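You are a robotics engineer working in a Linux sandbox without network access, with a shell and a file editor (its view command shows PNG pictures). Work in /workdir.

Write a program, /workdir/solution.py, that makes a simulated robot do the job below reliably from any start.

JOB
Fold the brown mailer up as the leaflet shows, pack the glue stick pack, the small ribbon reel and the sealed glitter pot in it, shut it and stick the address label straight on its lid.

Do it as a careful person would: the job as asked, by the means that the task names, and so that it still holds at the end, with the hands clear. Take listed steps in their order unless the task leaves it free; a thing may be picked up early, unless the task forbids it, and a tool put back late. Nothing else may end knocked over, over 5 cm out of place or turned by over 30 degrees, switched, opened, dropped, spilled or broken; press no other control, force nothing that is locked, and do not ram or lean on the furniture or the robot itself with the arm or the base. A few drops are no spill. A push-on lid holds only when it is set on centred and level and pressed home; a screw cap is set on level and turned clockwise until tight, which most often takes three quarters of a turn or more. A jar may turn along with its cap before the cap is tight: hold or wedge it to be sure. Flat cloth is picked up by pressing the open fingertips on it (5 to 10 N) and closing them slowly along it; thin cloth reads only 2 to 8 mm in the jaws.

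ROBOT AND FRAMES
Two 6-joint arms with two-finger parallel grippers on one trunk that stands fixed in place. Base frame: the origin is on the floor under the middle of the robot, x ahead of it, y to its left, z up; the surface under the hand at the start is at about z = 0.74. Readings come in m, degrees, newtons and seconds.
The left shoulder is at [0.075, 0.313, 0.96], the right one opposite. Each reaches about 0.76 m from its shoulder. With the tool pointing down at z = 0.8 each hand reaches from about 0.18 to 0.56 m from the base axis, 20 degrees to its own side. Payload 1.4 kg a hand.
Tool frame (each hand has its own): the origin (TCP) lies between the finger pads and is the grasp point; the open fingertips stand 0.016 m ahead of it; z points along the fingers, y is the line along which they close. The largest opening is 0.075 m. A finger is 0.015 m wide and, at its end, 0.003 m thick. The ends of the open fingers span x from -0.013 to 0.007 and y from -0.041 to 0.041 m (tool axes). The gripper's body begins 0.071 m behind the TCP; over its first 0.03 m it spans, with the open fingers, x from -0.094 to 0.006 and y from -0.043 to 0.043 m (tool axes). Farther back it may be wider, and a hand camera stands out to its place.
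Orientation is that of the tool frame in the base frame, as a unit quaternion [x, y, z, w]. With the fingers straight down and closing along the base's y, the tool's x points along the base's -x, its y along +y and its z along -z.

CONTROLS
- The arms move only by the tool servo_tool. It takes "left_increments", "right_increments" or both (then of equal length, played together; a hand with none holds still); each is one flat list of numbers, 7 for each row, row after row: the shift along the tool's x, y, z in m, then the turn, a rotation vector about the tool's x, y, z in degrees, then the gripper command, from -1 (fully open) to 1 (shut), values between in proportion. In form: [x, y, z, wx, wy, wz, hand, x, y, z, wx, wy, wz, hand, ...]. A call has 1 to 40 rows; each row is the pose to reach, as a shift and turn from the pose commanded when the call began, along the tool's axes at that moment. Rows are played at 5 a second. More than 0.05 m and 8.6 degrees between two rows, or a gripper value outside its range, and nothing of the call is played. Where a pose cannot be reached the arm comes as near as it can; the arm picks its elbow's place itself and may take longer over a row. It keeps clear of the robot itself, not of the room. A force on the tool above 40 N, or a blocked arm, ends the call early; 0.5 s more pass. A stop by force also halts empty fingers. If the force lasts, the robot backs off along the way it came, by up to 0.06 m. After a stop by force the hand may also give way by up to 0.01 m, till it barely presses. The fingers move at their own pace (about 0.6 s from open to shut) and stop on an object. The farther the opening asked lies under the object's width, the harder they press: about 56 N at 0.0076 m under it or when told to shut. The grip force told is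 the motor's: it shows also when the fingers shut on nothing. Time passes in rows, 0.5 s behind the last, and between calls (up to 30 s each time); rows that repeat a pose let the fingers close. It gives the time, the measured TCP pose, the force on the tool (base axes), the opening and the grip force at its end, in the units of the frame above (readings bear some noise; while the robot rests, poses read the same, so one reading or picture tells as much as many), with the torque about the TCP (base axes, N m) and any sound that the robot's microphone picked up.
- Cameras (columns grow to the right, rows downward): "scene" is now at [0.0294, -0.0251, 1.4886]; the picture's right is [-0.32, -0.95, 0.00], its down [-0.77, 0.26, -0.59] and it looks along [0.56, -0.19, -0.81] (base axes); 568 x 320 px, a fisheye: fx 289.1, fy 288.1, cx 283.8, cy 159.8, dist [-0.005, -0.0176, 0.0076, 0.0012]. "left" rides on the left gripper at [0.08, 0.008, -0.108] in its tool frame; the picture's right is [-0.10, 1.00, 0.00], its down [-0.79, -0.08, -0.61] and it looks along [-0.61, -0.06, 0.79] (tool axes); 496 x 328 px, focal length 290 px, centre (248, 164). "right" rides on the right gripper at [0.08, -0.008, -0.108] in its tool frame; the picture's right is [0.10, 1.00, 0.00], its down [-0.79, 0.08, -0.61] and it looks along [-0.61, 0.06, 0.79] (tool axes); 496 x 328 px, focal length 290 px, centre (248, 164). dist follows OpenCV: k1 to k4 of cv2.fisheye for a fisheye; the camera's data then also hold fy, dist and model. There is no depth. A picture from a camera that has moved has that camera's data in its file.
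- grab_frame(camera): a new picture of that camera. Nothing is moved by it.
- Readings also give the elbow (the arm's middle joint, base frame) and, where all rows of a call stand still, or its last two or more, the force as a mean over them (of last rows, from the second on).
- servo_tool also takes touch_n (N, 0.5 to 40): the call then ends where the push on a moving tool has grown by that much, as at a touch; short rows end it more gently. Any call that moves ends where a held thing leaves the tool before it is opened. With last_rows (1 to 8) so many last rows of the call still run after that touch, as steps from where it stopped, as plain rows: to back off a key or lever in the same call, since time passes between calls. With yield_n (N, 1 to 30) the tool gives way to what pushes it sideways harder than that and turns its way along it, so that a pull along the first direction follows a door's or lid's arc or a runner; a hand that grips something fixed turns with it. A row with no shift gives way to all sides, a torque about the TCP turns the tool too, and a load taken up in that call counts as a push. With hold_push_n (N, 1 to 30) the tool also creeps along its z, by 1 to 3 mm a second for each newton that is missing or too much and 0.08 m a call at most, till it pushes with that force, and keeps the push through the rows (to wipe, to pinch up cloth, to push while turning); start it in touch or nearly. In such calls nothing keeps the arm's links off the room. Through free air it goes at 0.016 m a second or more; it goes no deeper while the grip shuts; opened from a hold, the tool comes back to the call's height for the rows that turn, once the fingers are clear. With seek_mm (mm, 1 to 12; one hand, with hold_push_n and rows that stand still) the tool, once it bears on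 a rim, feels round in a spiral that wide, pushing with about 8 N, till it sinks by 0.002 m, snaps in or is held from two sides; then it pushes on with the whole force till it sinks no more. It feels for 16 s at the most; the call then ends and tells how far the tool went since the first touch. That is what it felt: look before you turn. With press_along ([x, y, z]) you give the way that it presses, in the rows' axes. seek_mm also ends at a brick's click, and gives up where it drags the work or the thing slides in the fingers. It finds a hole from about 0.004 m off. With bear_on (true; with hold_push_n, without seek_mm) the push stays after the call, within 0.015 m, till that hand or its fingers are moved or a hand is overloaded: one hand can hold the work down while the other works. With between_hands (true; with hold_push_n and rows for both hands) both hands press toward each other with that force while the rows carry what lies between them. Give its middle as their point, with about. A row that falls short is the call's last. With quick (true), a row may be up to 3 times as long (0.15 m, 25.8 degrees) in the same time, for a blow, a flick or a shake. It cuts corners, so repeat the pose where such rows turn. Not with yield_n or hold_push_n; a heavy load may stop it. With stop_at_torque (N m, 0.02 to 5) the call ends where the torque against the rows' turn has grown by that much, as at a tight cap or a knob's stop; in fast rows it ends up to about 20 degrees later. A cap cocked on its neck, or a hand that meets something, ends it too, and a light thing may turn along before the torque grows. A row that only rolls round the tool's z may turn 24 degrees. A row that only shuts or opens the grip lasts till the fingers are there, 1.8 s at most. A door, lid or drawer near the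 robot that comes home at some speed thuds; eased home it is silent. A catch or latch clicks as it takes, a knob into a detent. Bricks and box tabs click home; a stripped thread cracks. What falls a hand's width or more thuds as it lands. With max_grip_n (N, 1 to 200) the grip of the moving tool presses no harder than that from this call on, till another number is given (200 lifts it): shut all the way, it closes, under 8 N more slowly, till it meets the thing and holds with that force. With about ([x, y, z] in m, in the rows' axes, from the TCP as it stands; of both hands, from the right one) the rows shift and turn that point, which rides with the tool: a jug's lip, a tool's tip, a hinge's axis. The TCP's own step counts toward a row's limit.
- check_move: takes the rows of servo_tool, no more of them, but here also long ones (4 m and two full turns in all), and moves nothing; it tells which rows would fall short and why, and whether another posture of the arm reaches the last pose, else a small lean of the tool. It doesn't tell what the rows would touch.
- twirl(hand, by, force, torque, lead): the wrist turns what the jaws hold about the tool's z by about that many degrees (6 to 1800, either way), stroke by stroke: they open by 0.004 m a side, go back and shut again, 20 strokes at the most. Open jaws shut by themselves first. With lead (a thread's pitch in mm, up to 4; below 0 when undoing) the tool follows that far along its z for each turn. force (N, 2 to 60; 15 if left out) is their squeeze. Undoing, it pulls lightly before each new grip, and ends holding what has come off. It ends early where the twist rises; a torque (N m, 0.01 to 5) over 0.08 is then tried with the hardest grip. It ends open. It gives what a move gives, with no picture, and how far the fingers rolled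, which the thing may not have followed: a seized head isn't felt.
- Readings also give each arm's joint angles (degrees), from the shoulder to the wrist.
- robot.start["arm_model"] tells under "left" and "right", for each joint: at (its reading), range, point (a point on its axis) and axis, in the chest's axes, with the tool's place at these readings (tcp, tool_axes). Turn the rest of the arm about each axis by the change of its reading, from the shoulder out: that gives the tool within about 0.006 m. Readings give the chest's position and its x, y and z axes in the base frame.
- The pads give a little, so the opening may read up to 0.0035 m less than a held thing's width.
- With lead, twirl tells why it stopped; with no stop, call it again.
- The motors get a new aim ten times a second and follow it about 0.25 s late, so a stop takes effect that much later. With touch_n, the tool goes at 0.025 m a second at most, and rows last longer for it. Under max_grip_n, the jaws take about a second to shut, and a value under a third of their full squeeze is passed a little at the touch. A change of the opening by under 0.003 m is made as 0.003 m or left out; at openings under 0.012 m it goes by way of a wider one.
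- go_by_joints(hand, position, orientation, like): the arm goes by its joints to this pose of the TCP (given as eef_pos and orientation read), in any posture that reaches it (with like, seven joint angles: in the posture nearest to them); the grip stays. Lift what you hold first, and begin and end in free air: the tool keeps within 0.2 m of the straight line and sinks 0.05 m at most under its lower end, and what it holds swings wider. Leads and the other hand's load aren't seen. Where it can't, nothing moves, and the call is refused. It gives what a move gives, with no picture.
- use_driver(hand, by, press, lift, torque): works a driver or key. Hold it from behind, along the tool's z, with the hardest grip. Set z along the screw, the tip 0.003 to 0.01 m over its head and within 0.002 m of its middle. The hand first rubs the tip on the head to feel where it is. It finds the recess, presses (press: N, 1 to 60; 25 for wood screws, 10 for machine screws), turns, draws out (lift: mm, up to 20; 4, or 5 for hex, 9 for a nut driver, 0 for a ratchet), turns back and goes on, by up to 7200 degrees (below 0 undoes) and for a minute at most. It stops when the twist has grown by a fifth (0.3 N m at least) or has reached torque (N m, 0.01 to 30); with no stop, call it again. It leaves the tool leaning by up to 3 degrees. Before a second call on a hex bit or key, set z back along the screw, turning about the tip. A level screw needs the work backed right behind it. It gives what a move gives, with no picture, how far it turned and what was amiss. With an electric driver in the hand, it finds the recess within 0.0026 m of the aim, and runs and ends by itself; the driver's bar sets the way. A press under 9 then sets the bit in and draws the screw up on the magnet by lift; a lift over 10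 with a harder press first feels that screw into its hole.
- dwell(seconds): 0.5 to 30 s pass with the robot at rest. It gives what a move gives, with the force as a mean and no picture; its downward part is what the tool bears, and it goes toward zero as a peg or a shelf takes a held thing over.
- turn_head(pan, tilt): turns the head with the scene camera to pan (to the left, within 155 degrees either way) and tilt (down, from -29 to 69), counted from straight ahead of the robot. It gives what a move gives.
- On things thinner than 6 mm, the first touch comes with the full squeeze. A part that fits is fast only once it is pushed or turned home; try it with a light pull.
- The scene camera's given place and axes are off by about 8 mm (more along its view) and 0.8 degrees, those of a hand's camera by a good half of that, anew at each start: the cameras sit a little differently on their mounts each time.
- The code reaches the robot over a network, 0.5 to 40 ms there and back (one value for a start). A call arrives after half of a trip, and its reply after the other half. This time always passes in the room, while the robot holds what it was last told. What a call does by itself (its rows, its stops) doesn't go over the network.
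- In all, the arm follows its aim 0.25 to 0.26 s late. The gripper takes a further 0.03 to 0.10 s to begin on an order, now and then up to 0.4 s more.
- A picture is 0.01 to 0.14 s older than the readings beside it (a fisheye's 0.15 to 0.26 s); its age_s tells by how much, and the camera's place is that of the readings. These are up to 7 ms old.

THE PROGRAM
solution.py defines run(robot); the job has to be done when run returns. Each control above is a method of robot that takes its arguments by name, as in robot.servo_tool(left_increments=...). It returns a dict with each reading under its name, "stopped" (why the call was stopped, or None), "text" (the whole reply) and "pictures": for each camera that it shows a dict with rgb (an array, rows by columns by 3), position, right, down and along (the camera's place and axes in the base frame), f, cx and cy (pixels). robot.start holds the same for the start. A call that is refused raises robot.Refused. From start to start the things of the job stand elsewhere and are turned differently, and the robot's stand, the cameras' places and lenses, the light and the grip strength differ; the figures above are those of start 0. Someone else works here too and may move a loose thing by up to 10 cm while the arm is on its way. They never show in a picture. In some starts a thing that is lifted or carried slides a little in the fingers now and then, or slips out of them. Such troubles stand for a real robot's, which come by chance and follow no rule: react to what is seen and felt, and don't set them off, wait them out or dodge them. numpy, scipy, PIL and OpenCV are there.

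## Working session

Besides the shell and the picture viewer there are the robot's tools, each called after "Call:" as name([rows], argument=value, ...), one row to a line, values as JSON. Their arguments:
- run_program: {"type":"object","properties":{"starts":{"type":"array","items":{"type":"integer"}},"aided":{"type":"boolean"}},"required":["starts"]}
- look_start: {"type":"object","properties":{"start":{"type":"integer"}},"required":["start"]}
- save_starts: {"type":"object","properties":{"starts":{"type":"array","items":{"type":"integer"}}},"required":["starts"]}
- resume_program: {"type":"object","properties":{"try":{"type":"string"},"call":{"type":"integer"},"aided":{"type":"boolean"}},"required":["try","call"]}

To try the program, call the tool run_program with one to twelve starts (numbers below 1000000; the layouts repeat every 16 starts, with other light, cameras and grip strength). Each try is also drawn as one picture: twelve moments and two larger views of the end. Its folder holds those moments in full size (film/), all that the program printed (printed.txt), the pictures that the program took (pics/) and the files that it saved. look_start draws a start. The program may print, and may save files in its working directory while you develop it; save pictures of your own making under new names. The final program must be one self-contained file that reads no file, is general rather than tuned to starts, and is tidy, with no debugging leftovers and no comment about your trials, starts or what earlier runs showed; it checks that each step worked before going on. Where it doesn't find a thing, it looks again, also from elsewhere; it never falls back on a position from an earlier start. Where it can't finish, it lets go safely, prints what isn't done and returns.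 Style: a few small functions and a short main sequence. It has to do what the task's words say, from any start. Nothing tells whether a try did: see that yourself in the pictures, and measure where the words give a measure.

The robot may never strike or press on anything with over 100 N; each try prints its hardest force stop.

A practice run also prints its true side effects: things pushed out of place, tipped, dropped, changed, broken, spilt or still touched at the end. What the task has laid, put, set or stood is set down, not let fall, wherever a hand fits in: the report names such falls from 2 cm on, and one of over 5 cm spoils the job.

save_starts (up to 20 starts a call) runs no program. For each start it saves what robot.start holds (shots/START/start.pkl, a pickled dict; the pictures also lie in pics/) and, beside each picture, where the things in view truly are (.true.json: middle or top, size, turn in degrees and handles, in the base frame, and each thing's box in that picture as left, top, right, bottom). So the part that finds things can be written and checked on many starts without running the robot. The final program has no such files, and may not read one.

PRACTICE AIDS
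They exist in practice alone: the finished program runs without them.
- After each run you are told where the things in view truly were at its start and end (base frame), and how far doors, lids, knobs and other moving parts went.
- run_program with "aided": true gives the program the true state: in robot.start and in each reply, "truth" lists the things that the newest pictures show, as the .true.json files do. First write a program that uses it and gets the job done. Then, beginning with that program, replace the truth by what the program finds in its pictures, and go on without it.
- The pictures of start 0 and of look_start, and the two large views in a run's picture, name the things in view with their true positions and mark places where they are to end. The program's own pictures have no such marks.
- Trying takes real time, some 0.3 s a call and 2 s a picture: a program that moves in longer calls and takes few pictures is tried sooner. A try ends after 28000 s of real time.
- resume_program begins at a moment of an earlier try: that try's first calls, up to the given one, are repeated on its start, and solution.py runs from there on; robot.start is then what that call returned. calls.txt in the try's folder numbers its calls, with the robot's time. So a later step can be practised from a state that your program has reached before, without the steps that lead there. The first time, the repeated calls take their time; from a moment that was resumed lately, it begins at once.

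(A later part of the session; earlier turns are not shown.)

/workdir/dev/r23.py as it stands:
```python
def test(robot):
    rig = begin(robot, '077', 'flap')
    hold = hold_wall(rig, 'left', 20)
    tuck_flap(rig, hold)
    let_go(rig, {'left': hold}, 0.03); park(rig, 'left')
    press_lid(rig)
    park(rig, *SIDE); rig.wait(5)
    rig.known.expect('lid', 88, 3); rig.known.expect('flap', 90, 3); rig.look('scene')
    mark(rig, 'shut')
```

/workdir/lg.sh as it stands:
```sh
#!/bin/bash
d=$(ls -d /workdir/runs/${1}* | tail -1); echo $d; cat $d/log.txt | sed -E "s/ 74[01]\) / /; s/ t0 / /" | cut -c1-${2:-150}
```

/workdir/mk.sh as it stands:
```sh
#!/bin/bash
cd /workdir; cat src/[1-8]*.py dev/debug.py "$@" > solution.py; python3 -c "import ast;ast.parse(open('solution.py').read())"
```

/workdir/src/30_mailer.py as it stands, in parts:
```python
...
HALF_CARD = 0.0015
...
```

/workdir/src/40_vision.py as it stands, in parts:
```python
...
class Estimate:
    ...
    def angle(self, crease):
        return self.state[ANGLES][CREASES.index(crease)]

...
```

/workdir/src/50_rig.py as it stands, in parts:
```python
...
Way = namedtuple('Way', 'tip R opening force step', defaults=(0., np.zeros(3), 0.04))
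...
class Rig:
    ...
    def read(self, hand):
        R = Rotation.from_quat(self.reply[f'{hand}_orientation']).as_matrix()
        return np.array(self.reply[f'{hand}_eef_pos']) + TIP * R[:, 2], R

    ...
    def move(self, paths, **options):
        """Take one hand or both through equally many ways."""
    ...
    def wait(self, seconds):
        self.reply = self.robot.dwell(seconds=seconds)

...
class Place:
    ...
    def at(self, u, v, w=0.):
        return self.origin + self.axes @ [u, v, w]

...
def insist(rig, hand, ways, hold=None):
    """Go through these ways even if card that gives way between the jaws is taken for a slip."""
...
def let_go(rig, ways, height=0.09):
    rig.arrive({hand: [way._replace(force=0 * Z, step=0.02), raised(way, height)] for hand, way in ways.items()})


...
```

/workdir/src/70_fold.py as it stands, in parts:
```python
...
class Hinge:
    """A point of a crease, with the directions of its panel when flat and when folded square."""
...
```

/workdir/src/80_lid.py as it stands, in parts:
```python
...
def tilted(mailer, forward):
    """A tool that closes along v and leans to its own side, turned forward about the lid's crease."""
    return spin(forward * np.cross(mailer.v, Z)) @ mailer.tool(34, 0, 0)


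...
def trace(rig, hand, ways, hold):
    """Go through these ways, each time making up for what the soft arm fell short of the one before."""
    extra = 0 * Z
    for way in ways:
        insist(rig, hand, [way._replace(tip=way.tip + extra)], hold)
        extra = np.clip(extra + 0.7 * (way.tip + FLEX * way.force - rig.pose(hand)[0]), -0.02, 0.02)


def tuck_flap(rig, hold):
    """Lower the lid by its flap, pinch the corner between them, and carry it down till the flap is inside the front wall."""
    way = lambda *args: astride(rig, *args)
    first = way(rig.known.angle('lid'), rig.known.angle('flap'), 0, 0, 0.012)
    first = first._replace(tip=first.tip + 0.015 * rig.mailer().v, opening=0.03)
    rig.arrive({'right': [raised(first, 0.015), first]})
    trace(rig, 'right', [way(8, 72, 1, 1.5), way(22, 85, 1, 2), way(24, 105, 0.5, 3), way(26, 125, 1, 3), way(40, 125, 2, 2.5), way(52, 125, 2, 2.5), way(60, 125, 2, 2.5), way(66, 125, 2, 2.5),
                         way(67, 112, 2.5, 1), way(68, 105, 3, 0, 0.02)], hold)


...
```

Call:
resume_program(try="077_start9", call=283, aided=true)

```text
start 9: the program ran to its end; ended at 650 s after 16 calls; force stops 0; side effects: order box lid is still touched; order box flap is still touched; picture: runs/082_start9/film.png
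truly, at the start (base frame, m): brown mailer middle [0.428, 0.02, 0.741], turned -122.0 degrees; glue stick pack middle [0.567, 0.437, 0.757], turned -169.0 degrees; brown mailer inside top [0.431, 0.018, 0.743], turned -122.0 degrees; small ribbon reel middle [0.495, 0.286, 0.764], turned 36.0 degrees; sealed glitter pot middle [0.448, 0.405, 0.765], turned 146.0 degrees; address label middle [0.488, -0.289, 0.815], turned -122.0 degrees; label feeder middle [0.527, -0.314, 0.777], turned -122.0 degrees; brown mailer right inner wall middle [0.336, -0.128, 0.741], turned to -0.0 degrees (shut 90.0, open 0.0); brown mailer right wall top middle [0.351, -0.103, 0.741], turned to -0.0 degrees (shut 90.0, open 0.0); order parts board middle [0.49, 0.346, 0.746], turned -90.0 degrees; brown mailer right back ear middle [0.436, -0.112, 0.741], turned to 0.0 degrees (shut 90.0, open 0.0); brown mailer right outer wall middle [0.367, -0.078, 0.741], turned to -0.0 degrees (shut 90.0, open 0.0); brown mailer right lid wing middle [0.509, -0.144, 0.741], turned to 0.0 degrees (shut 90.0, open 0.0); brown mailer right front ear middle [0.306, -0.031, 0.741], turned to -0.0 degrees (shut 90.0, open 0.0)
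truly, at the end (base frame, m): brown mailer middle [0.409, -0.01, 0.741], turned -94.0 degrees; glue stick pack middle [0.567, 0.437, 0.757], turned -169.0 degrees; brown mailer inside top [0.413, -0.01, 0.743], turned -94.0 degrees; small ribbon reel middle [0.495, 0.286, 0.764], turned 36.0 degrees; sealed glitter pot middle [0.448, 0.405, 0.765], turned 146.0 degrees; brown mailer tuck flap middle [0.381, -0.008, 0.868], turned to 75.6 degrees (shut 90.0, open 0.0); brown mailer lid middle [0.431, -0.012, 0.836], turned to 34.1 degrees (shut 90.0, open 0.0); brown mailer left lid wing middle [0.42, 0.066, 0.825], turned to 91.1 degrees (shut 90.0, open 0.0); brown mailer left wall top middle [0.414, 0.075, 0.794], turned to 94.1 degrees (shut 90.0, open 0.0); brown mailer front wall middle [0.357, -0.007, 0.768], turned to 89.9 degrees (shut 90.0, open 0.0); brown mailer left inner wall middle [0.414, 0.071, 0.768], turned to 85.2 degrees (shut 90.0, open 0.0); brown mailer left front ear middle [0.385, 0.077, 0.767], turned to 89.4 degrees (shut 90.0, open 0.0); brown mailer left outer wall middle [0.414, 0.078, 0.768], turned to 89.5 degrees (shut 90.0, open 0.0); brown mailer back wall middle [0.46, -0.014, 0.768], turned to 90.7 degrees (shut 90.0, open 0.0); brown mailer left back ear middle [0.443, 0.073, 0.766], turned to 89.4 degrees (shut 90.0, open 0.0); order parts board middle [0.49, 0.346, 0.746], turned -90.0 degrees
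truly, parts that move: brown mailer right inner wall turns from 90 (shut) to 0 (open) degrees: -0 at the start, -0 to 93.3 on the way, 93.3 at the end; brown mailer right wall top turns from 90 (shut) to 0 (open) degrees: -0 at the start, -0 to 86 on the way, 86 at the end; brown mailer right back ear turns from 90 (shut) to 0 (open) degrees: 0 at the start, 0 to 0 on the way, 0 at the end; brown mailer right outer wall turns from 90 (shut) to 0 (open) degrees: -0 at the start, -0 to 89.5 on the way, 89.5 at the end; brown mailer right lid wing turns from 90 (shut) to 0 (open) degrees: 0 at the start, 0 to 91 on the way, 91 at the end; brown mailer right front ear turns from 90 (shut) to 0 (open) degrees: -0 at the start, -0 to -0 on the way, -0 at the end; brown mailer left wall top turns from 90 (shut) to 0 (open) degrees: 94.8 at the start, 94.1 to 94.8 on the way, 94.1 at the end; brown mailer left lid wing turns from 90 (shut) to 0 (open) degrees: 91.1 at the start, 91.1 to 91.1 on the way, 91.1 at the end
```

```bash
cd /workdir && ./lg.sh
```

```text
/workdir/runs/082_start9
284 arrive: l(-86 -14 73) e(-1 2 2) F(-1 -2 0) w0 | (394 -19 -90 back=89 flap=55 front=90 LbackE=89 LfrontE=89 Linner=84 Louter=90 Ltop=95 Lwing=91 li
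285 press: l(-89 -20 52) e(-4 -3 -7) F(-1 -1 20) w0 | (394 -19 742) -90 
286 arrive: r(-37 74 198) e(1 3 9) F(-1 1 2) w30 | (394 -19 -90 
287 insist: r(-35 14 154) e(3 -8 -9) F(-0 2 3) w38 | (394 -19 742) -90 back=91 flap=79 lid=12
288 insist: r(-35 1 139) e(5 -7 -8) F(0 2 4) w44 | (394 -19 -90 flap=87 lid=22
289 insist: r(-36 1 127) e(5 -8 -8) F(3 -4 4) w39 | (394 -19 -90 flap=106 lid=23
290 insist: r(-37 -3 117) e(5 -14 -11) F(-1 0 5) w31 | (394 -19 -90 flap=122 lid=29
291 insist: r(-38 -14 103) e(5 -15 -14) F(1 -1 2) w31 | (394 -19 -90 flap=126 lid=41
292 insist: r(-37 -21 91) e(5 -13 -15) F(-1 -0 2) w31/2N | (394 -19 -90 lid=52
293 insist: r(-38 -26 79) e(5 -13 -18) F(0 -1 2) w31/1N | (394 -19 -90 lid=61
294 insist: r(-38 -28 71) e(5 -13 -20) F(-1 -3 3) w31 | (394 -19 -90 lid=67
295 insist: r(-39 -28 77) e(4 -9 -15) F(-1 1 0) w36/2N | (394 -19 -90 flap=120 lid=61
296 insist: r(-40 -28 90) e(2 5 -0) F(3 1 6) w55/11N | (394 -19 -90 flap=89 lid=46
297 arrive: l(-81 -16 93) e(4 -0 4) F(0 -1 -1) w0 | (393 -19 -90 
298 arrive: l(-324 -152 191) e(-3 -0 1) F(0 2 1) w0 | (393 -19 -90 
   >> stopped in row 5 (right hand): the arm was blocked; the commanded pose is now the measured one
   !! a move ended early: stopped in row 5 (right hand): the arm was blocked; the commanded pose is now the measured one {'right': [56]}
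299 press_lid: r(-47 3 104) e(-27 48 36) F(0 0 0) w54/2N | (409 -10 -94 flap=76 lid=34
raceback (most recent call last):
  File "solution.py", line 1328, in run
    try: test(robot)
         ~~~~^^^^^^^
  File "solution.py", line 1339, in test
    press_lid(rig)
    ~~~~~~~~~^^^^^
  File "solution.py", line 1248, in press_lid
    rig.move({'right': [way(0.068, 7)]})
    ~~~~~~~~^^^^^^^^^^^^^^^^^^^^^^^^^^^^
  File "solution.py", line 1288, in _dbg_move
    try: _move(rig, paths, *a, **k)
         ~~~~~^^^^^^^^^^^^^^^^^^^^^
  File "solution.py", line 559, in move
    self.play({hand: rows[hand][first:first + 41] for hand in paths}, options)
    ~~~~~~~~~^^^^^^^^^^^^^^^^^^^^^^^^^^^^^^^^^^^^^^^^^^^^^^^^^^^^^^^^^^^^^^^^^
  File "solution.py", line 577, in play
    raise (Slip if 'left the tool' in why else Trouble)(f'a move ended early: {why}')
<run_path>.Trouble: a move ended early: stopped in row 5 (right hand): the arm was blocked; the commanded pose is now the measured one
```

```bash
cd /workdir && python3 - <<'E'
s=open('src/80_lid.py').read()
s=s[:s.index("    trace(rig, 'right', [way(8")]+'''    trace(rig, 'right', [way(8, 72, 0.5, 1), way(22, 85, 0.5, 1.7), way(24, 105, 0, 2.5), *(way(lid, 125, 0.3, 2.5) for lid in (26, 40, 52, 62))], hold)
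    insist(rig, 'right', [way(68, 125, 2, 2.5), way(69, 110, 5, 1.5, 0.005), way(72, 105, 6, 1, 0.025)], hold)


def press_lid(rig):
    mailer = rig.mailer()
    way = lambda w, newtons: Way(mailer.at(-0.04, -0.045, w), tilted(mailer, 10), 0.055, -newtons * Z, 0.012)
    rig.move({'right': [way(0.064, 8)]})
    rig.move({'right': [way(0.056, 13)]})
    rig.wait(10)
    let_go(rig, {'right': way(0.056, 13)}, 0.06)
'''
open('src/80_lid.py','w').write(s)
E
./mk.sh dev/r23.py
```

```text
(no output)
```

Call:
resume_program(try="077_start9", call=283, aided=true)

```text
start 9: the program ran to its end; ended at 650 s after 16 calls; force stops 0; side effects: order box lid is still touched; picture: runs/083_start9/film.png
truly, at the start (base frame, m): brown mailer middle [0.428, 0.02, 0.741], turned -122.0 degrees; glue stick pack middle [0.567, 0.437, 0.757], turned -169.0 degrees; brown mailer inside top [0.431, 0.018, 0.743], turned -122.0 degrees; small ribbon reel middle [0.495, 0.286, 0.764], turned 36.0 degrees; sealed glitter pot middle [0.448, 0.405, 0.765], turned 146.0 degrees; address label middle [0.488, -0.289, 0.815], turned -122.0 degrees; label feeder middle [0.527, -0.314, 0.777], turned -122.0 degrees; brown mailer right inner wall middle [0.336, -0.128, 0.741], turned to -0.0 degrees (shut 90.0, open 0.0); brown mailer right wall top middle [0.351, -0.103, 0.741], turned to -0.0 degrees (shut 90.0, open 0.0); order parts board middle [0.49, 0.346, 0.746], turned -90.0 degrees; brown mailer right back ear middle [0.436, -0.112, 0.741], turned to 0.0 degrees (shut 90.0, open 0.0); brown mailer right outer wall middle [0.367, -0.078, 0.741], turned to -0.0 degrees (shut 90.0, open 0.0); brown mailer right lid wing middle [0.509, -0.144, 0.741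], turned to 0.0 degrees (shut 90.0, open 0.0); brown mailer right front ear middle [0.306, -0.031, 0.741], turned to -0.0 degrees (shut 90.0, open 0.0)
truly, at the end (base frame, m): brown mailer middle [0.395, -0.013, 0.741], turned -93.0 degrees; glue stick pack middle [0.567, 0.437, 0.757], turned -169.0 degrees; brown mailer inside top [0.399, -0.013, 0.743], turned -93.0 degrees; small ribbon reel middle [0.495, 0.286, 0.764], turned 36.0 degrees; sealed glitter pot middle [0.448, 0.405, 0.765], turned 146.0 degrees; address label middle [0.474, -0.299, 0.815], turned -114.0 degrees; brown mailer tuck flap middle [0.359, -0.011, 0.857], turned to 76.5 degrees (shut 90.0, open 0.0); brown mailer lid middle [0.412, -0.014, 0.831], turned to 41.2 degrees (shut 90.0, open 0.0); brown mailer left lid wing middle [0.401, 0.063, 0.819], turned to 91.1 degrees (shut 90.0, open 0.0); brown mailer left wall top middle [0.399, 0.072, 0.794], turned to 94.0 degrees (shut 90.0, open 0.0); brown mailer front wall middle [0.344, -0.011, 0.768], turned to 89.4 degrees (shut 90.0, open 0.0); brown mailer left outer wall middle [0.4, 0.075, 0.768], turned to 89.5 degrees (shut 90.0, open 0.0); brown mailer back wall middle [0.446, -0.015, 0.768], turned to 91.1 degrees (shut 90.0, open 0.0); order parts board middle [0.49, 0.346, 0.746], turned -90.0 degrees; label feeder middle [0.516, -0.317, 0.777], turned -114.0 degrees
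truly, parts that move: brown mailer right inner wall turns from 90 (shut) to 0 (open) degrees: -0 at the start, -0 to 93.3 on the way, 93.3 at the end; brown mailer right wall top turns from 90 (shut) to 0 (open) degrees: -0 at the start, -0 to 86 on the way, 85.9 at the end; brown mailer right back ear turns from 90 (shut) to 0 (open) degrees: 0 at the start, 0 to 0 on the way, 0 at the end; brown mailer right outer wall turns from 90 (shut) to 0 (open) degrees: -0 at the start, -0 to 89.5 on the way, 89.5 at the end; brown mailer right lid wing turns from 90 (shut) to 0 (open) degrees: 0 at the start, 0 to 91 on the way, 91 at the end; brown mailer right front ear turns from 90 (shut) to 0 (open) degrees: -0 at the start, -0 to -0 on the way, -0 at the end; brown mailer left wall top turns from 90 (shut) to 0 (open) degrees: 94.8 at the start, 94 to 94.8 on the way, 94 at the end; brown mailer left lid wing turns from 90 (shut) to 0 (open) degrees: 91.1 at the start, 91.1 to 91.1 on the way, 91.1 at the end
```

```bash
cd /workdir && ./lg.sh
```

```text
/workdir/runs/083_start9
284 arrive: l(-86 -14 74) e(-2 2 3) F(-0 -1 0) w0 | (394 -19 -90 back=89 flap=55 front=90 LbackE=89 LfrontE=89 Linner=84 Louter=90 Ltop=95 Lwing=91 li
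285 press: l(-88 -20 52) e(-3 -3 -7) F(-3 -2 21) w0 | (394 -19 -90 
286 arrive: r(-37 74 195) e(1 4 6) F(-3 6 2) w30 | (394 -19 -90 Louter=90
287 insist: r(-35 18 158) e(2 -4 -5) F(-0 3 3) w38 | (394 -19 -90 back=91 flap=73 lid=12
288 insist: r(-36 2 141) e(4 -3 -4) F(-1 5 4) w44 | (394 -19 -90 flap=84 lid=22
289 insist: r(-37 1 131) e(4 -5 -1) F(1 -1 3) w39/1N | (394 -19 -90 flap=103 lid=20
290 insist: r(-38 3 122) e(3 -5 -0) F(1 2 5) w29/1N | (394 -19 -90 flap=128 lid=24
291 insist: r(-40 0 114) e(1 7 6) F(0 2 4) w29/3N | (394 -19 -90 flap=137 lid=27
292 insist: r(-40 -16 98) e(-0 8 9) F(-1 2 2) w30/4N | (394 -19 -90 flap=132 lid=44
293 insist: r(-40 -26 82) e(-2 7 10) F(-1 2 2) w30/3N | (394 -19 -90 flap=130 lid=57
294 insist: r(-39 -31 72) e(-2 -2 -0) F(-2 2 2) w30/3N | (394 -19 -90 flap=127 lid=66
295 insist: r(-37 -38 68) e(0 -2 -3) F(-0 1 3) w40 | (394 -19 -90 flap=104 front=88 lid=68
296 insist: r(-36 -35 77) e(2 12 9) F(3 -1 7) w60/14N | (391 -21 -91 flap=83 front=89 lid=54
297 arrive: l(-81 -15 92) e(4 1 3) F(-0 -1 -1) w0 | (391 -21 -91 Louter=90
298 arrive: l(-323 -153 192) e(-3 -1 2) F(0 -0 0) w0 | (391 -20 -91 
   >> stopped in row 2 (right hand): the held thing left the tool; the commanded pose is now the measured one
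   !! a move ended early: stopped in row 2 (right hand): the held thing left the tool; the commanded pose is now the measured one {'right': [59]}
299 press_lid: r(-44 -17 92) e(-4 28 28) F(1 1 1) w55 | (395 -13 -93 flap=77 lid=41
ck (most recent call last):
  File "solution.py", line 1328, in run
    try: test(robot)
         ~~~~^^^^^^^
  File "solution.py", line 1339, in test
    press_lid(rig)
    ~~~~~~~~~^^^^^
  File "solution.py", line 1248, in press_lid
    rig.move({'right': [way(0.064, 8)]})
    ~~~~~~~~^^^^^^^^^^^^^^^^^^^^^^^^^^^^
  File "solution.py", line 1288, in _dbg_move
    try: _move(rig, paths, *a, **k)
         ~~~~~^^^^^^^^^^^^^^^^^^^^^
  File "solution.py", line 559, in move
    self.play({hand: rows[hand][first:first + 41] for hand in paths}, options)
    ~~~~~~~~~^^^^^^^^^^^^^^^^^^^^^^^^^^^^^^^^^^^^^^^^^^^^^^^^^^^^^^^^^^^^^^^^^
  File "solution.py", line 577, in play
    raise (Slip if 'left the tool' in why else Trouble)(f'a move ended early: {why}')
<run_path>.Slip: a move ended early: stopped in row 2 (right hand): the held thing left the tool; the commanded pose is now the measured one
```

```bash
cd /workdir && python3 - <<'E'
s=open('src/80_lid.py').read()
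s=s[:s.index("    trace(rig, 'right', [way(8")]+'''    trace(rig, 'right', [way(8, 72, 0.5, 1), way(22, 85, 0.5, 1.7), way(24, 105, 0, 2.5), way(27, 122, 0.5, 2.5), *(way(lid, 123, 1.5, 2.5) for lid in (40, 52, 62))], hold)
    insist(rig, 'right', [way(67, 123, 2.5, 2.5), on_lid(rig, 68, 40, 0.033, 4), on_lid(rig, 69, 20, 0.035, 5), on_lid(rig, 72, 8, 0.05, 6)], hold)


def on_lid(rig, lid, forward, opening, newtons):
    """The way in which the rear fingertip presses the lid down at this angle."""
    hinge, R = Hinge(rig, 'flap', -0.04, {'lid': lid}), tilted(rig.mailer(), forward)
    across = R[:, 1] * np.sign(R[:, 1] @ rig.mailer().v)
    return Way(hinge.point - 0.023 * hinge.flat - HALF_CARD * hinge.square - opening / 2 * across - 0.004 * R[:, 2], R, opening, -newtons * Z, 0.012)


def press_lid(rig):
    insist(rig, 'right', [on_lid(rig, 82, 8, 0.05, 8)])
    last = on_lid(rig, 90, 8, 0.05, 13)
    insist(rig, 'right', [last])
    rig.wait(10)
    let_go(rig, {'right': last}, 0.06)
'''
open('src/80_lid.py','w').write(s)
E
./mk.sh dev/r23.py
```

```text
(no output)
```

Call:
resume_program(try="077_start9", call=283, aided=true)

```text
start 9: the program ran to its end; ended at 674 s after 23 calls; force stops 0; side effects: none; picture: runs/084_start9/film.png
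truly, at the start (base frame, m): brown mailer middle [0.428, 0.02, 0.741], turned -122.0 degrees; glue stick pack middle [0.567, 0.437, 0.757], turned -169.0 degrees; brown mailer inside top [0.431, 0.018, 0.743], turned -122.0 degrees; small ribbon reel middle [0.495, 0.286, 0.764], turned 36.0 degrees; sealed glitter pot middle [0.448, 0.405, 0.765], turned 146.0 degrees; address label middle [0.488, -0.289, 0.815], turned -122.0 degrees; label feeder middle [0.527, -0.314, 0.777], turned -122.0 degrees; brown mailer right inner wall middle [0.336, -0.128, 0.741], turned to -0.0 degrees (shut 90.0, open 0.0); brown mailer right wall top middle [0.351, -0.103, 0.741], turned to -0.0 degrees (shut 90.0, open 0.0); order parts board middle [0.49, 0.346, 0.746], turned -90.0 degrees; brown mailer right back ear middle [0.436, -0.112, 0.741], turned to 0.0 degrees (shut 90.0, open 0.0); brown mailer right outer wall middle [0.367, -0.078, 0.741], turned to -0.0 degrees (shut 90.0, open 0.0); brown mailer right lid wing middle [0.509, -0.144, 0.741], turned to 0.0 degrees (shut 90.0, open 0.0); brown mailer right front ear middle [0.306, -0.031, 0.741], turned to -0.0 degrees (shut 90.0, open 0.0)
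truly, at the end (base frame, m): brown mailer middle [0.39, -0.021, 0.741], turned -90.0 degrees; glue stick pack middle [0.567, 0.437, 0.757], turned -169.0 degrees; brown mailer inside top [0.394, -0.021, 0.743], turned -90.0 degrees; small ribbon reel middle [0.495, 0.286, 0.764], turned 36.0 degrees; sealed glitter pot middle [0.448, 0.405, 0.765], turned 146.0 degrees; address label middle [0.474, -0.299, 0.815], turned -114.0 degrees; brown mailer right wall top middle [0.39, -0.106, 0.795], turned to 85.9 degrees (shut 90.0, open 0.0); brown mailer right outer wall middle [0.39, -0.11, 0.768], turned to 89.5 degrees (shut 90.0, open 0.0); brown mailer right lid wing middle [0.391, -0.098, 0.773], turned to 91.0 degrees (shut 90.0, open 0.0); brown mailer left wall top middle [0.389, 0.064, 0.794], turned to 94.0 degrees (shut 90.0, open 0.0); order parts board middle [0.49, 0.346, 0.746], turned -90.0 degrees; label feeder middle [0.516, -0.317, 0.777], turned -114.0 degrees; brown mailer left outer wall middle [0.389, 0.068, 0.768], turned to 89.5 degrees (shut 90.0, open 0.0); brown mailer left lid wing middle [0.39, 0.056, 0.773], turned to 91.1 degrees (shut 90.0, open 0.0); brown mailer front wall middle [0.338, -0.021, 0.768], turned to 89.3 degrees (shut 90.0, open 0.0); brown mailer tuck flap middle [0.341, -0.021, 0.767], turned to 88.0 degrees (shut 90.0, open 0.0)
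truly, parts that move: brown mailer right inner wall turns from 90 (shut) to 0 (open) degrees: -0 at the start, -0 to 93.3 on the way, 93.3 at the end; brown mailer right wall top turns from 90 (shut) to 0 (open) degrees: -0 at the start, -0 to 86 on the way, 85.9 at the end; brown mailer right back ear turns from 90 (shut) to 0 (open) degrees: 0 at the start, 0 to 0 on the way, 0 at the end; brown mailer right outer wall turns from 90 (shut) to 0 (open) degrees: -0 at the start, -0 to 89.5 on the way, 89.5 at the end; brown mailer right lid wing turns from 90 (shut) to 0 (open) degrees: 0 at the start, 0 to 91 on the way, 91 at the end; brown mailer right front ear turns from 90 (shut) to 0 (open) degrees: -0 at the start, -0 to -0 on the way, -0 at the end; brown mailer left wall top turns from 90 (shut) to 0 (open) degrees: 94.8 at the start, 94 to 94.8 on the way, 94 at the end; brown mailer left lid wing turns from 90 (shut) to 0 (open) degrees: 91.1 at the start, 91.1 to 91.1 on the way, 91.1 at the end
```

```bash
cd /workdir && ./lg.sh | tail -n +5
```

```text
287 insist: r(-36 19 157) e(2 -4 -6) F(-1 4 3) w38 | (394 -19 742) -90 back=91 flap=73 Louter=90 lid=13
288 insist: r(-36 3 141) e(3 -1 -4) F(-1 2 4) w44 | (394 -19 -90 flap=83 lid=23
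289 insist: r(-36 0 130) e(5 -4 -2) F(2 -1 6) w39 | (394 -19 -90 flap=101 lid=27
290 insist: r(-36 -15 111) e(6 -20 -12) F(1 1 4) w32/1N | (394 -19 -90 flap=110 lid=41
291 insist: r(-35 -24 94) e(8 -27 -23) F(0 -2 2) w32 | (394 -19 -90 flap=112 lid=54
292 insist: r(-36 -27 84) e(8 -25 -28) F(-1 -2 2) w32 | (394 -19 -90 back=90 flap=115 lid=63
293 insist: r(-38 -24 75) e(8 -17 -25) F(3 -4 2) w32/2N | (394 -19 -90 flap=126 lid=65
294 insist: r(-38 -32 66) e(-0 -2 -8) F(-1 0 1) w31/3N | (394 -19 -90 back=91 flap=124 lid=70
295 insist: r(-36 -38 66) e(2 -4 -10) F(-1 -0 2) w31/2N | (394 -19 -90 flap=106 lid=74
296 insist: r(-32 -42 69) e(6 -4 -11) F(0 -1 1) w36/2N | (394 -19 -90 flap=100 front=89 lid=75
297 insist: r(-31 -51 62) e(6 -4 -17) F(2 -1 2) w51 | (394 -19 -90 flap=96 lid=82
298 arrive: l(-83 -15 91) e(2 1 2) F(-1 -1 -1) w0 | (392 -21 -90 flap=95 Louter=90 lid=84
299 arrive: l(-323 -153 188) e(-3 -1 -2) F(-0 2 1) w0 | (392 -21 -90 
300 insist: r(-27 -57 51) e(11 -8 -15) F(3 -2 10) w50 | (389 -23 -89 flap=88 lid=92
301 insist: r(-26 -58 49) e(12 -7 -6) F(5 -4 22) w50 | (389 -23 -89 
302 wait 10 | (389 -23 -89 
303 arrive: r(-37 -54 110) e(0 -3 -6) F(1 -1 -1) w51 | (390 -21 -90 
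304 arrive: l(-317 -152 191) e(3 -0 1) F(-0 -2 -1) w0 r(279 -154 191) e(-1 -3 1) F(-1 2 1) w51 | (390 -21 -90 
305 wait 5 | (390 -21 -90 
306   look scene ok n182 0.81  (400 -21 -90) front=89~1 back=92~1 lid=92~2 flap=90~3 LfrontE=89~2 LbackE=89~2 Louter=90~1 Ltop=87~1 Linner=90~1 Lwing=
== shut: call 306, t=0 s, real 167 s
```

```bash
cd /workdir && ls && wc -l src/*.py dev/debug.py && cat src/10_geometry.py src/20_arm.py src/30_mailer.py
```

```text
dev
lg.sh
mk.sh
pics
runs
shots
solution.py
src
start0
v
   89 src/10_geometry.py
   69 src/20_arm.py
   97 src/30_mailer.py
  222 src/40_vision.py
  237 src/50_rig.py
  113 src/60_shift.py
  221 src/70_fold.py
  100 src/75_sides.py
  109 src/80_lid.py
   82 dev/debug.py
 1339 total
"""Fold the mailer, pack the three items, shut it and stick the address label on its lid.

Lengths are in metres and angles in degrees. The mailer's own axes are u (to its right), v (from the
front wall to the lid) and w (up). Its pose, its crease angles and the errors of both arms and of all
cameras are estimated together by fitting a model of the blank to the edges seen in the pictures.
"""
from collections import namedtuple

import cv2
import numpy as np
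from scipy.ndimage import map_coordinates, uniform_filter1d
from scipy.spatial.transform import Rotation

TABLE = 0.74
SIDE = {'left': 1, 'right': -1}
OTHER = {'left': 'right', 'right': 'left'}
X, Y, Z = np.eye(3)
DOWN = np.diag([-1., 1, -1])


class Trouble(Exception):
    """A step did not go as planned."""


class Slip(Trouble):
    """What was between the jaws has left them."""


# ---------------------------------------------------------------- geometry

def sind(a):
    return np.sin(np.radians(a))


def cosd(a):
    return np.cos(np.radians(a))


def wrap(a):
    return (a + 180) % 360 - 180


def unit(v):
    return v / (np.linalg.norm(v, axis=-1, keepdims=True) + 1e-12)


def spin(vector):
    return cv2.Rodrigues(np.radians(np.asarray(vector, float)))[0]


def spin_between(A, B):
    return Rotation.from_matrix(A.T @ B).as_rotvec(degrees=True)


def frame(z, x):
    z = unit(z)
    x = unit(x - z * (z @ x))
    return np.column_stack([x, np.cross(z, x), z])


def shifts(axes):
    """Twists (velocity of the origin, rate of turn) of unit shifts along these axes."""
    return np.hstack([axes, 0 * axes])


def turns(axes, points):
    """Twists of turns by one degree about these axes through these points."""
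    return np.radians(np.hstack([np.cross(points, axes), axes]))


def camera_of(picture):
    return np.array(picture['position']), np.column_stack([picture['right'], picture['down'], picture['along']])


def project(picture, camera, points):
    """Pixels of points in the base frame."""
    d = (points - camera[0]) @ camera[1]
    centre = [picture['cx'], picture['cy']]
    if picture.get('model') != 'fisheye':
        return d[..., :2] / np.maximum(d[..., 2:], 1e-3) * picture['f'] + centre
    r = np.hypot(d[..., :1], d[..., 1:2]) + 1e-9
    a = np.arctan2(r, d[..., 2:])
    a = a * (1 + sum(k * a ** (2 * i + 2) for i, k in enumerate(picture['dist'])))
    return d[..., :2] * a / r * [picture['f'], picture['fy']] + centre


def sample(image, pixels):
    return map_coordinates(image, [pixels[..., 1], pixels[..., 0]], order=1, cval=np.nan)


# ---------------------------------------------------------------- the arms

LIMITS = np.array([[-148, 173], [-88, 118], [2, 175], [-88, 88], [2, 178], [-118, 118]], float)
STIFFNESS = np.array([80, 80, 80, 11, 11, 11.])  # N m per radian
TIP = 0.016                                      # the fingertips stand this far ahead of the TCP


def shoulder(hand):
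    return np.array([0.06, 0.3 * SIDE[hand], 0.96])


def joints(hand, tip, R):
    """Joint angles for a pose of the fingertips, and how many degrees they stay within their limits."""
    s = SIDE[hand]
    wrist = tip - R @ [0.044, 0, 0.1663 + TIP] - shoulder(hand)
    swing = np.degrees(np.arctan2(wrist[1], wrist[0]))
    pitch, yaw, roll = Rotation.from_matrix(spin(-swing * Z) @ R @ DOWN).as_euler('YXZ', degrees=True)
    r, h = np.hypot(*wrist[:2]) - 0.02 + 0.074 * sind(pitch), wrist[2] + 0.074 * cosd(pitch)
    a, b, d = 0.264, 0.2522, np.hypot(r, h)
    bend, rise = np.degrees(np.arccos(np.clip([(d * d - a * a - b * b) / (2 * a * b), (d * d + a * a - b * b) / (2 * a * d)], -1, 1)))
    upper, elbow = np.degrees(np.arctan2(r, h)) - rise, bend + 13.76
    q = np.array([-s * swing, upper, elbow, 180 + pitch - upper - elbow, 90 + s * yaw, s * roll])
    return q, min(*(q - LIMITS[:, 0]), *(LIMITS[:, 1] - q), 1000 * (a + b - d) - 2)


def forward(hand, q):
    """The pose of the fingertips for joint angles, and each joint's axis and a point on it."""
    s = SIDE[hand]
    links = [(shoulder(hand), -s * Z, 0), ([0.02, 0, 0], Y, 0), ([0, 0, 0.264], Y, 90),
             ([0.245, 0, 0.06], Y, 90), ([0, 0, -0.074], s * X, 90), ([0, 0, 0], s * Z, 0)]
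    p, R, axes, points = np.zeros(3), np.eye(3), [], []
    for (offset, axis, zero), angle in zip(links, q):
        p = p + R @ offset
        axes.append(R @ axis)
        points.append(p)
        R = R @ spin(axis * (angle - zero))
    return p + R @ [-0.044, 0, -0.1663 - TIP], R @ DOWN, np.array(axes), np.array(points)


def as_it_is(hand, errors, tip, R):
    """The true pose for a pose that is read, and the twists of the errors: shift, tilt, joint offsets."""
    tilt, base = spin([*errors[3:5], 0]), shoulder(hand)
    tip, R, axes, points = forward(hand, joints(hand, tip, R)[0] + errors[5:11])
    moved = (np.vstack([tip, base, base, points]) - base) @ tilt.T + base + errors[:3]
    return moved[0], tilt @ R, np.vstack([shifts(np.eye(3)), turns(np.vstack([X, Y, axes @ tilt.T]), moved[1:])])


def command_for(hand, errors, tip, R, force):
    """The joint angles to command for the soft arm to be at a true pose and exert a force there."""
    tilt, base = spin([*errors[3:5], 0]), shoulder(hand)
    tip = tilt.T @ (tip - errors[:3] - base) + base
    q, margin = joints(hand, tip, tilt.T @ R)
    axes, points = forward(hand, q)[2:]
    q = q - errors[5:11] + np.degrees(np.cross(axes, tip - points) @ force / STIFFNESS)
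    return q, min(margin + 5, *(q - LIMITS[:, 0]), *(LIMITS[:, 1] - q), q[2] - 16)


def arm_balls(hand, tip, R, opening):
    """Balls (x, y, z, radius) that fill the fingers, the gripper with its camera, and the arm."""
    finger = [(-2, 2, -4, 6), (-6, 3, -14, 9), (-5, 6, -28, 11), (-20, 5, -28, 11), (-9, 10, -48, 16), (-34, 10, -48, 16),
              (-12, 14, -70, 19), (-38, 14, -70, 19), (-62, 14, -70, 19)]
    body = [(x, y, -102, 22) for x in (-12, -44, -76) for y in (-25, 25)] + [(-44, 0, -140, 36), (40, 0, -150, 20), (88, 0, -141, 26)]
    balls = np.array([(x, s * (y + 500 * opening), z, r) for s in (-1, 1) for x, y, z, r in finger] + body) / 1000
    balls[:, :3] = tip + balls[:, :3] @ R.T
    axes, points = forward(hand, joints(hand, tip, R)[0])[2:]
    motor = [(*(points[4] + SIDE[hand] * out * axes[4]), 0.036) for out in (0.045, 0.072)]
    links = np.vstack([np.linspace(a, b, 6) for a, b in zip(points[1:4], points[2:5])])
    return np.vstack([balls, motor, np.c_[links, np.full(len(links), 0.05)]])

# ---------------------------------------------------------------- the mailer

Panel = namedtuple('Panel', 'parent crease way outline')
HALF_CARD = 0.0015


def mailer_panels():
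    """Each panel's parent, a point of its crease, the way it points and its outline, all as it lies flat."""
    middle = {
        'base': (None, 0, 0, [(88.5, -51.5), (88.5, 51.5)]),
        'front': ('base', -51.5, -1, [(0, -94), (8.5, -98.5), (11, -104.5), (85, -104.5), (85, -51.5)]),
        'back': ('base', 51.5, 1, [(85, 51.5), (85, 104.5)]),
        'lid': ('back', 104.5, 1, [(77, 104.5), (77, 204)]),
        'flap': ('lid', 204, 1, [(73, 204), (73, 233), (70, 241), (64, 248), (54, 252)])}
    ear = [(85, 53), (131, 53), (131, 86.5), (106, 101), (85, 101.5)]
    sides = {
        'front ear': ('front', 85, [(u, -v) for u, v in ear[::-1]]),
        'back ear': ('back', 85, ear),
        'outer': ('base', 88.5, [(88.5, -52), (141.5, -52), (141.5, 52), (88.5, 52)]),
        'top': ('outer', 141.5, [(141.5, -48.3), (148, -48.3), (148, 48.3), (141.5, 48.3)]),
        'inner': ('top', 148, [(148, -48.3), (197, -45.7), (197, 45.7), (148, 48.3)]),
        'wing': ('lid', 77, [(77, 106.5), (88, 109), (100, 118), (112, 133), (121.5, 150), (121.5, 181), (77, 201)])}
    panels = {name: (parent, (0, v), (0, way), half + [(-a, b) for a, b in half[::-1] if a])
              for name, (parent, v, way, half) in middle.items()}
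    for hand, s in SIDE.items():
        for name, (parent, u, outline) in sides.items():
            panels[f'{hand} {name}'] = (f'{hand} {parent}' if parent in sides else parent, (-s * u, 0), (-s, 0),
                                        [(-s * a, b) for a, b in outline[::-s]])
    return {name: Panel(parent, np.r_[crease, 1.5] / 1000, np.r_[way, 0.], np.array([(u, v, 1.5) for u, v in outline]) / 1000)
            for name, (parent, crease, way, outline) in panels.items()}


PANELS = mailer_panels()
NAMES = list(PANELS)
CREASES = NAMES[1:]


def carries(crease, name):
    return name is not None and (name == crease or carries(crease, PANELS[name].parent))


def panel_map():
    """Which panel covers each square millimetre of the flat blank; -1 for none."""
    cells = np.full((600, 600), -1, np.int16)
    for k, panel in enumerate(PANELS.values()):
        cv2.fillPoly(cells, [np.int32(np.round(panel.outline[:, :2] * 1000 + 300))], k)
    return cells


def panel_at(flat):
    cell = np.int32(np.clip(np.round(flat[..., :2] * 1000 + 300), 0, 599))
    return PANEL_MAP[cell[..., 1], cell[..., 0]]


def rim_points(spacing=0.007):
    """Points along all panel outlines: the panel, the place, the outward direction and whether the card is cut there."""
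    found = []
    for k, panel in enumerate(PANELS.values()):
        for a, b in zip(panel.outline, np.roll(panel.outline, -1, 0)):
            count = int(np.linalg.norm(b - a) / spacing) + 1
            for t in (np.arange(count) + 0.5) / count:
                point, out = a + t * (b - a), np.cross(unit(b - a), Z)
                beyond = panel_at(point + 0.002 * out)
                found.append((k, point, out, beyond < 0 or NAMES[beyond] != panel.parent and PANELS[NAMES[beyond]].parent != NAMES[k]))
    return [np.array(column) for column in zip(*found)]


PANEL_MAP = panel_map()
RIM_PANEL, RIM_POINT, RIM_OUT, RIM_CUT = rim_points()
RIM_CARRIED = np.array([[carries(crease, name) for crease in CREASES] for name in NAMES])[RIM_PANEL]


def fold(pose, angles):
    """Each panel's turn and shift from flat to base coordinates, and the twists of x, y, yaw and all creases."""
    placed = {'base': (spin(pose[2] * Z), np.array([*pose[:2], TABLE]))}
    axes, points = [Z], [placed['base'][1]]
    for name, angle in zip(CREASES, angles):
        panel = PANELS[name]
        R, t = placed[panel.parent]
        axis = np.array([panel.way[1], -panel.way[0], 0])
        bent = R @ spin(axis * angle)
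        axes.append(R @ axis)
        points.append(t + R @ panel.crease)
        placed[name] = bent, points[-1] - bent @ panel.crease
    R, t = map(np.array, zip(*placed.values()))
    return R, t, np.vstack([shifts(np.array([X, Y])), turns(np.array(axes), np.array(points))])


def first_hit(R, t, eye, points):
    """The panel that the ray from the eye through each point meets first; -1 for none."""
    start = np.einsum('kji,kj->ki', R, eye - t)[:, None]
    rays = (points - eye) @ R
    reach = (HALF_CARD * (1 + np.sign(start[..., 2] - HALF_CARD)) - start[..., 2]) / (rays[..., 2] + 1e-12)
    met = (panel_at(start + reach[..., None] * rays) == np.arange(len(R))[:, None]) & (reach > 0)
    return np.where(met.any(0), np.where(met, reach, np.inf).argmin(0), -1)
```

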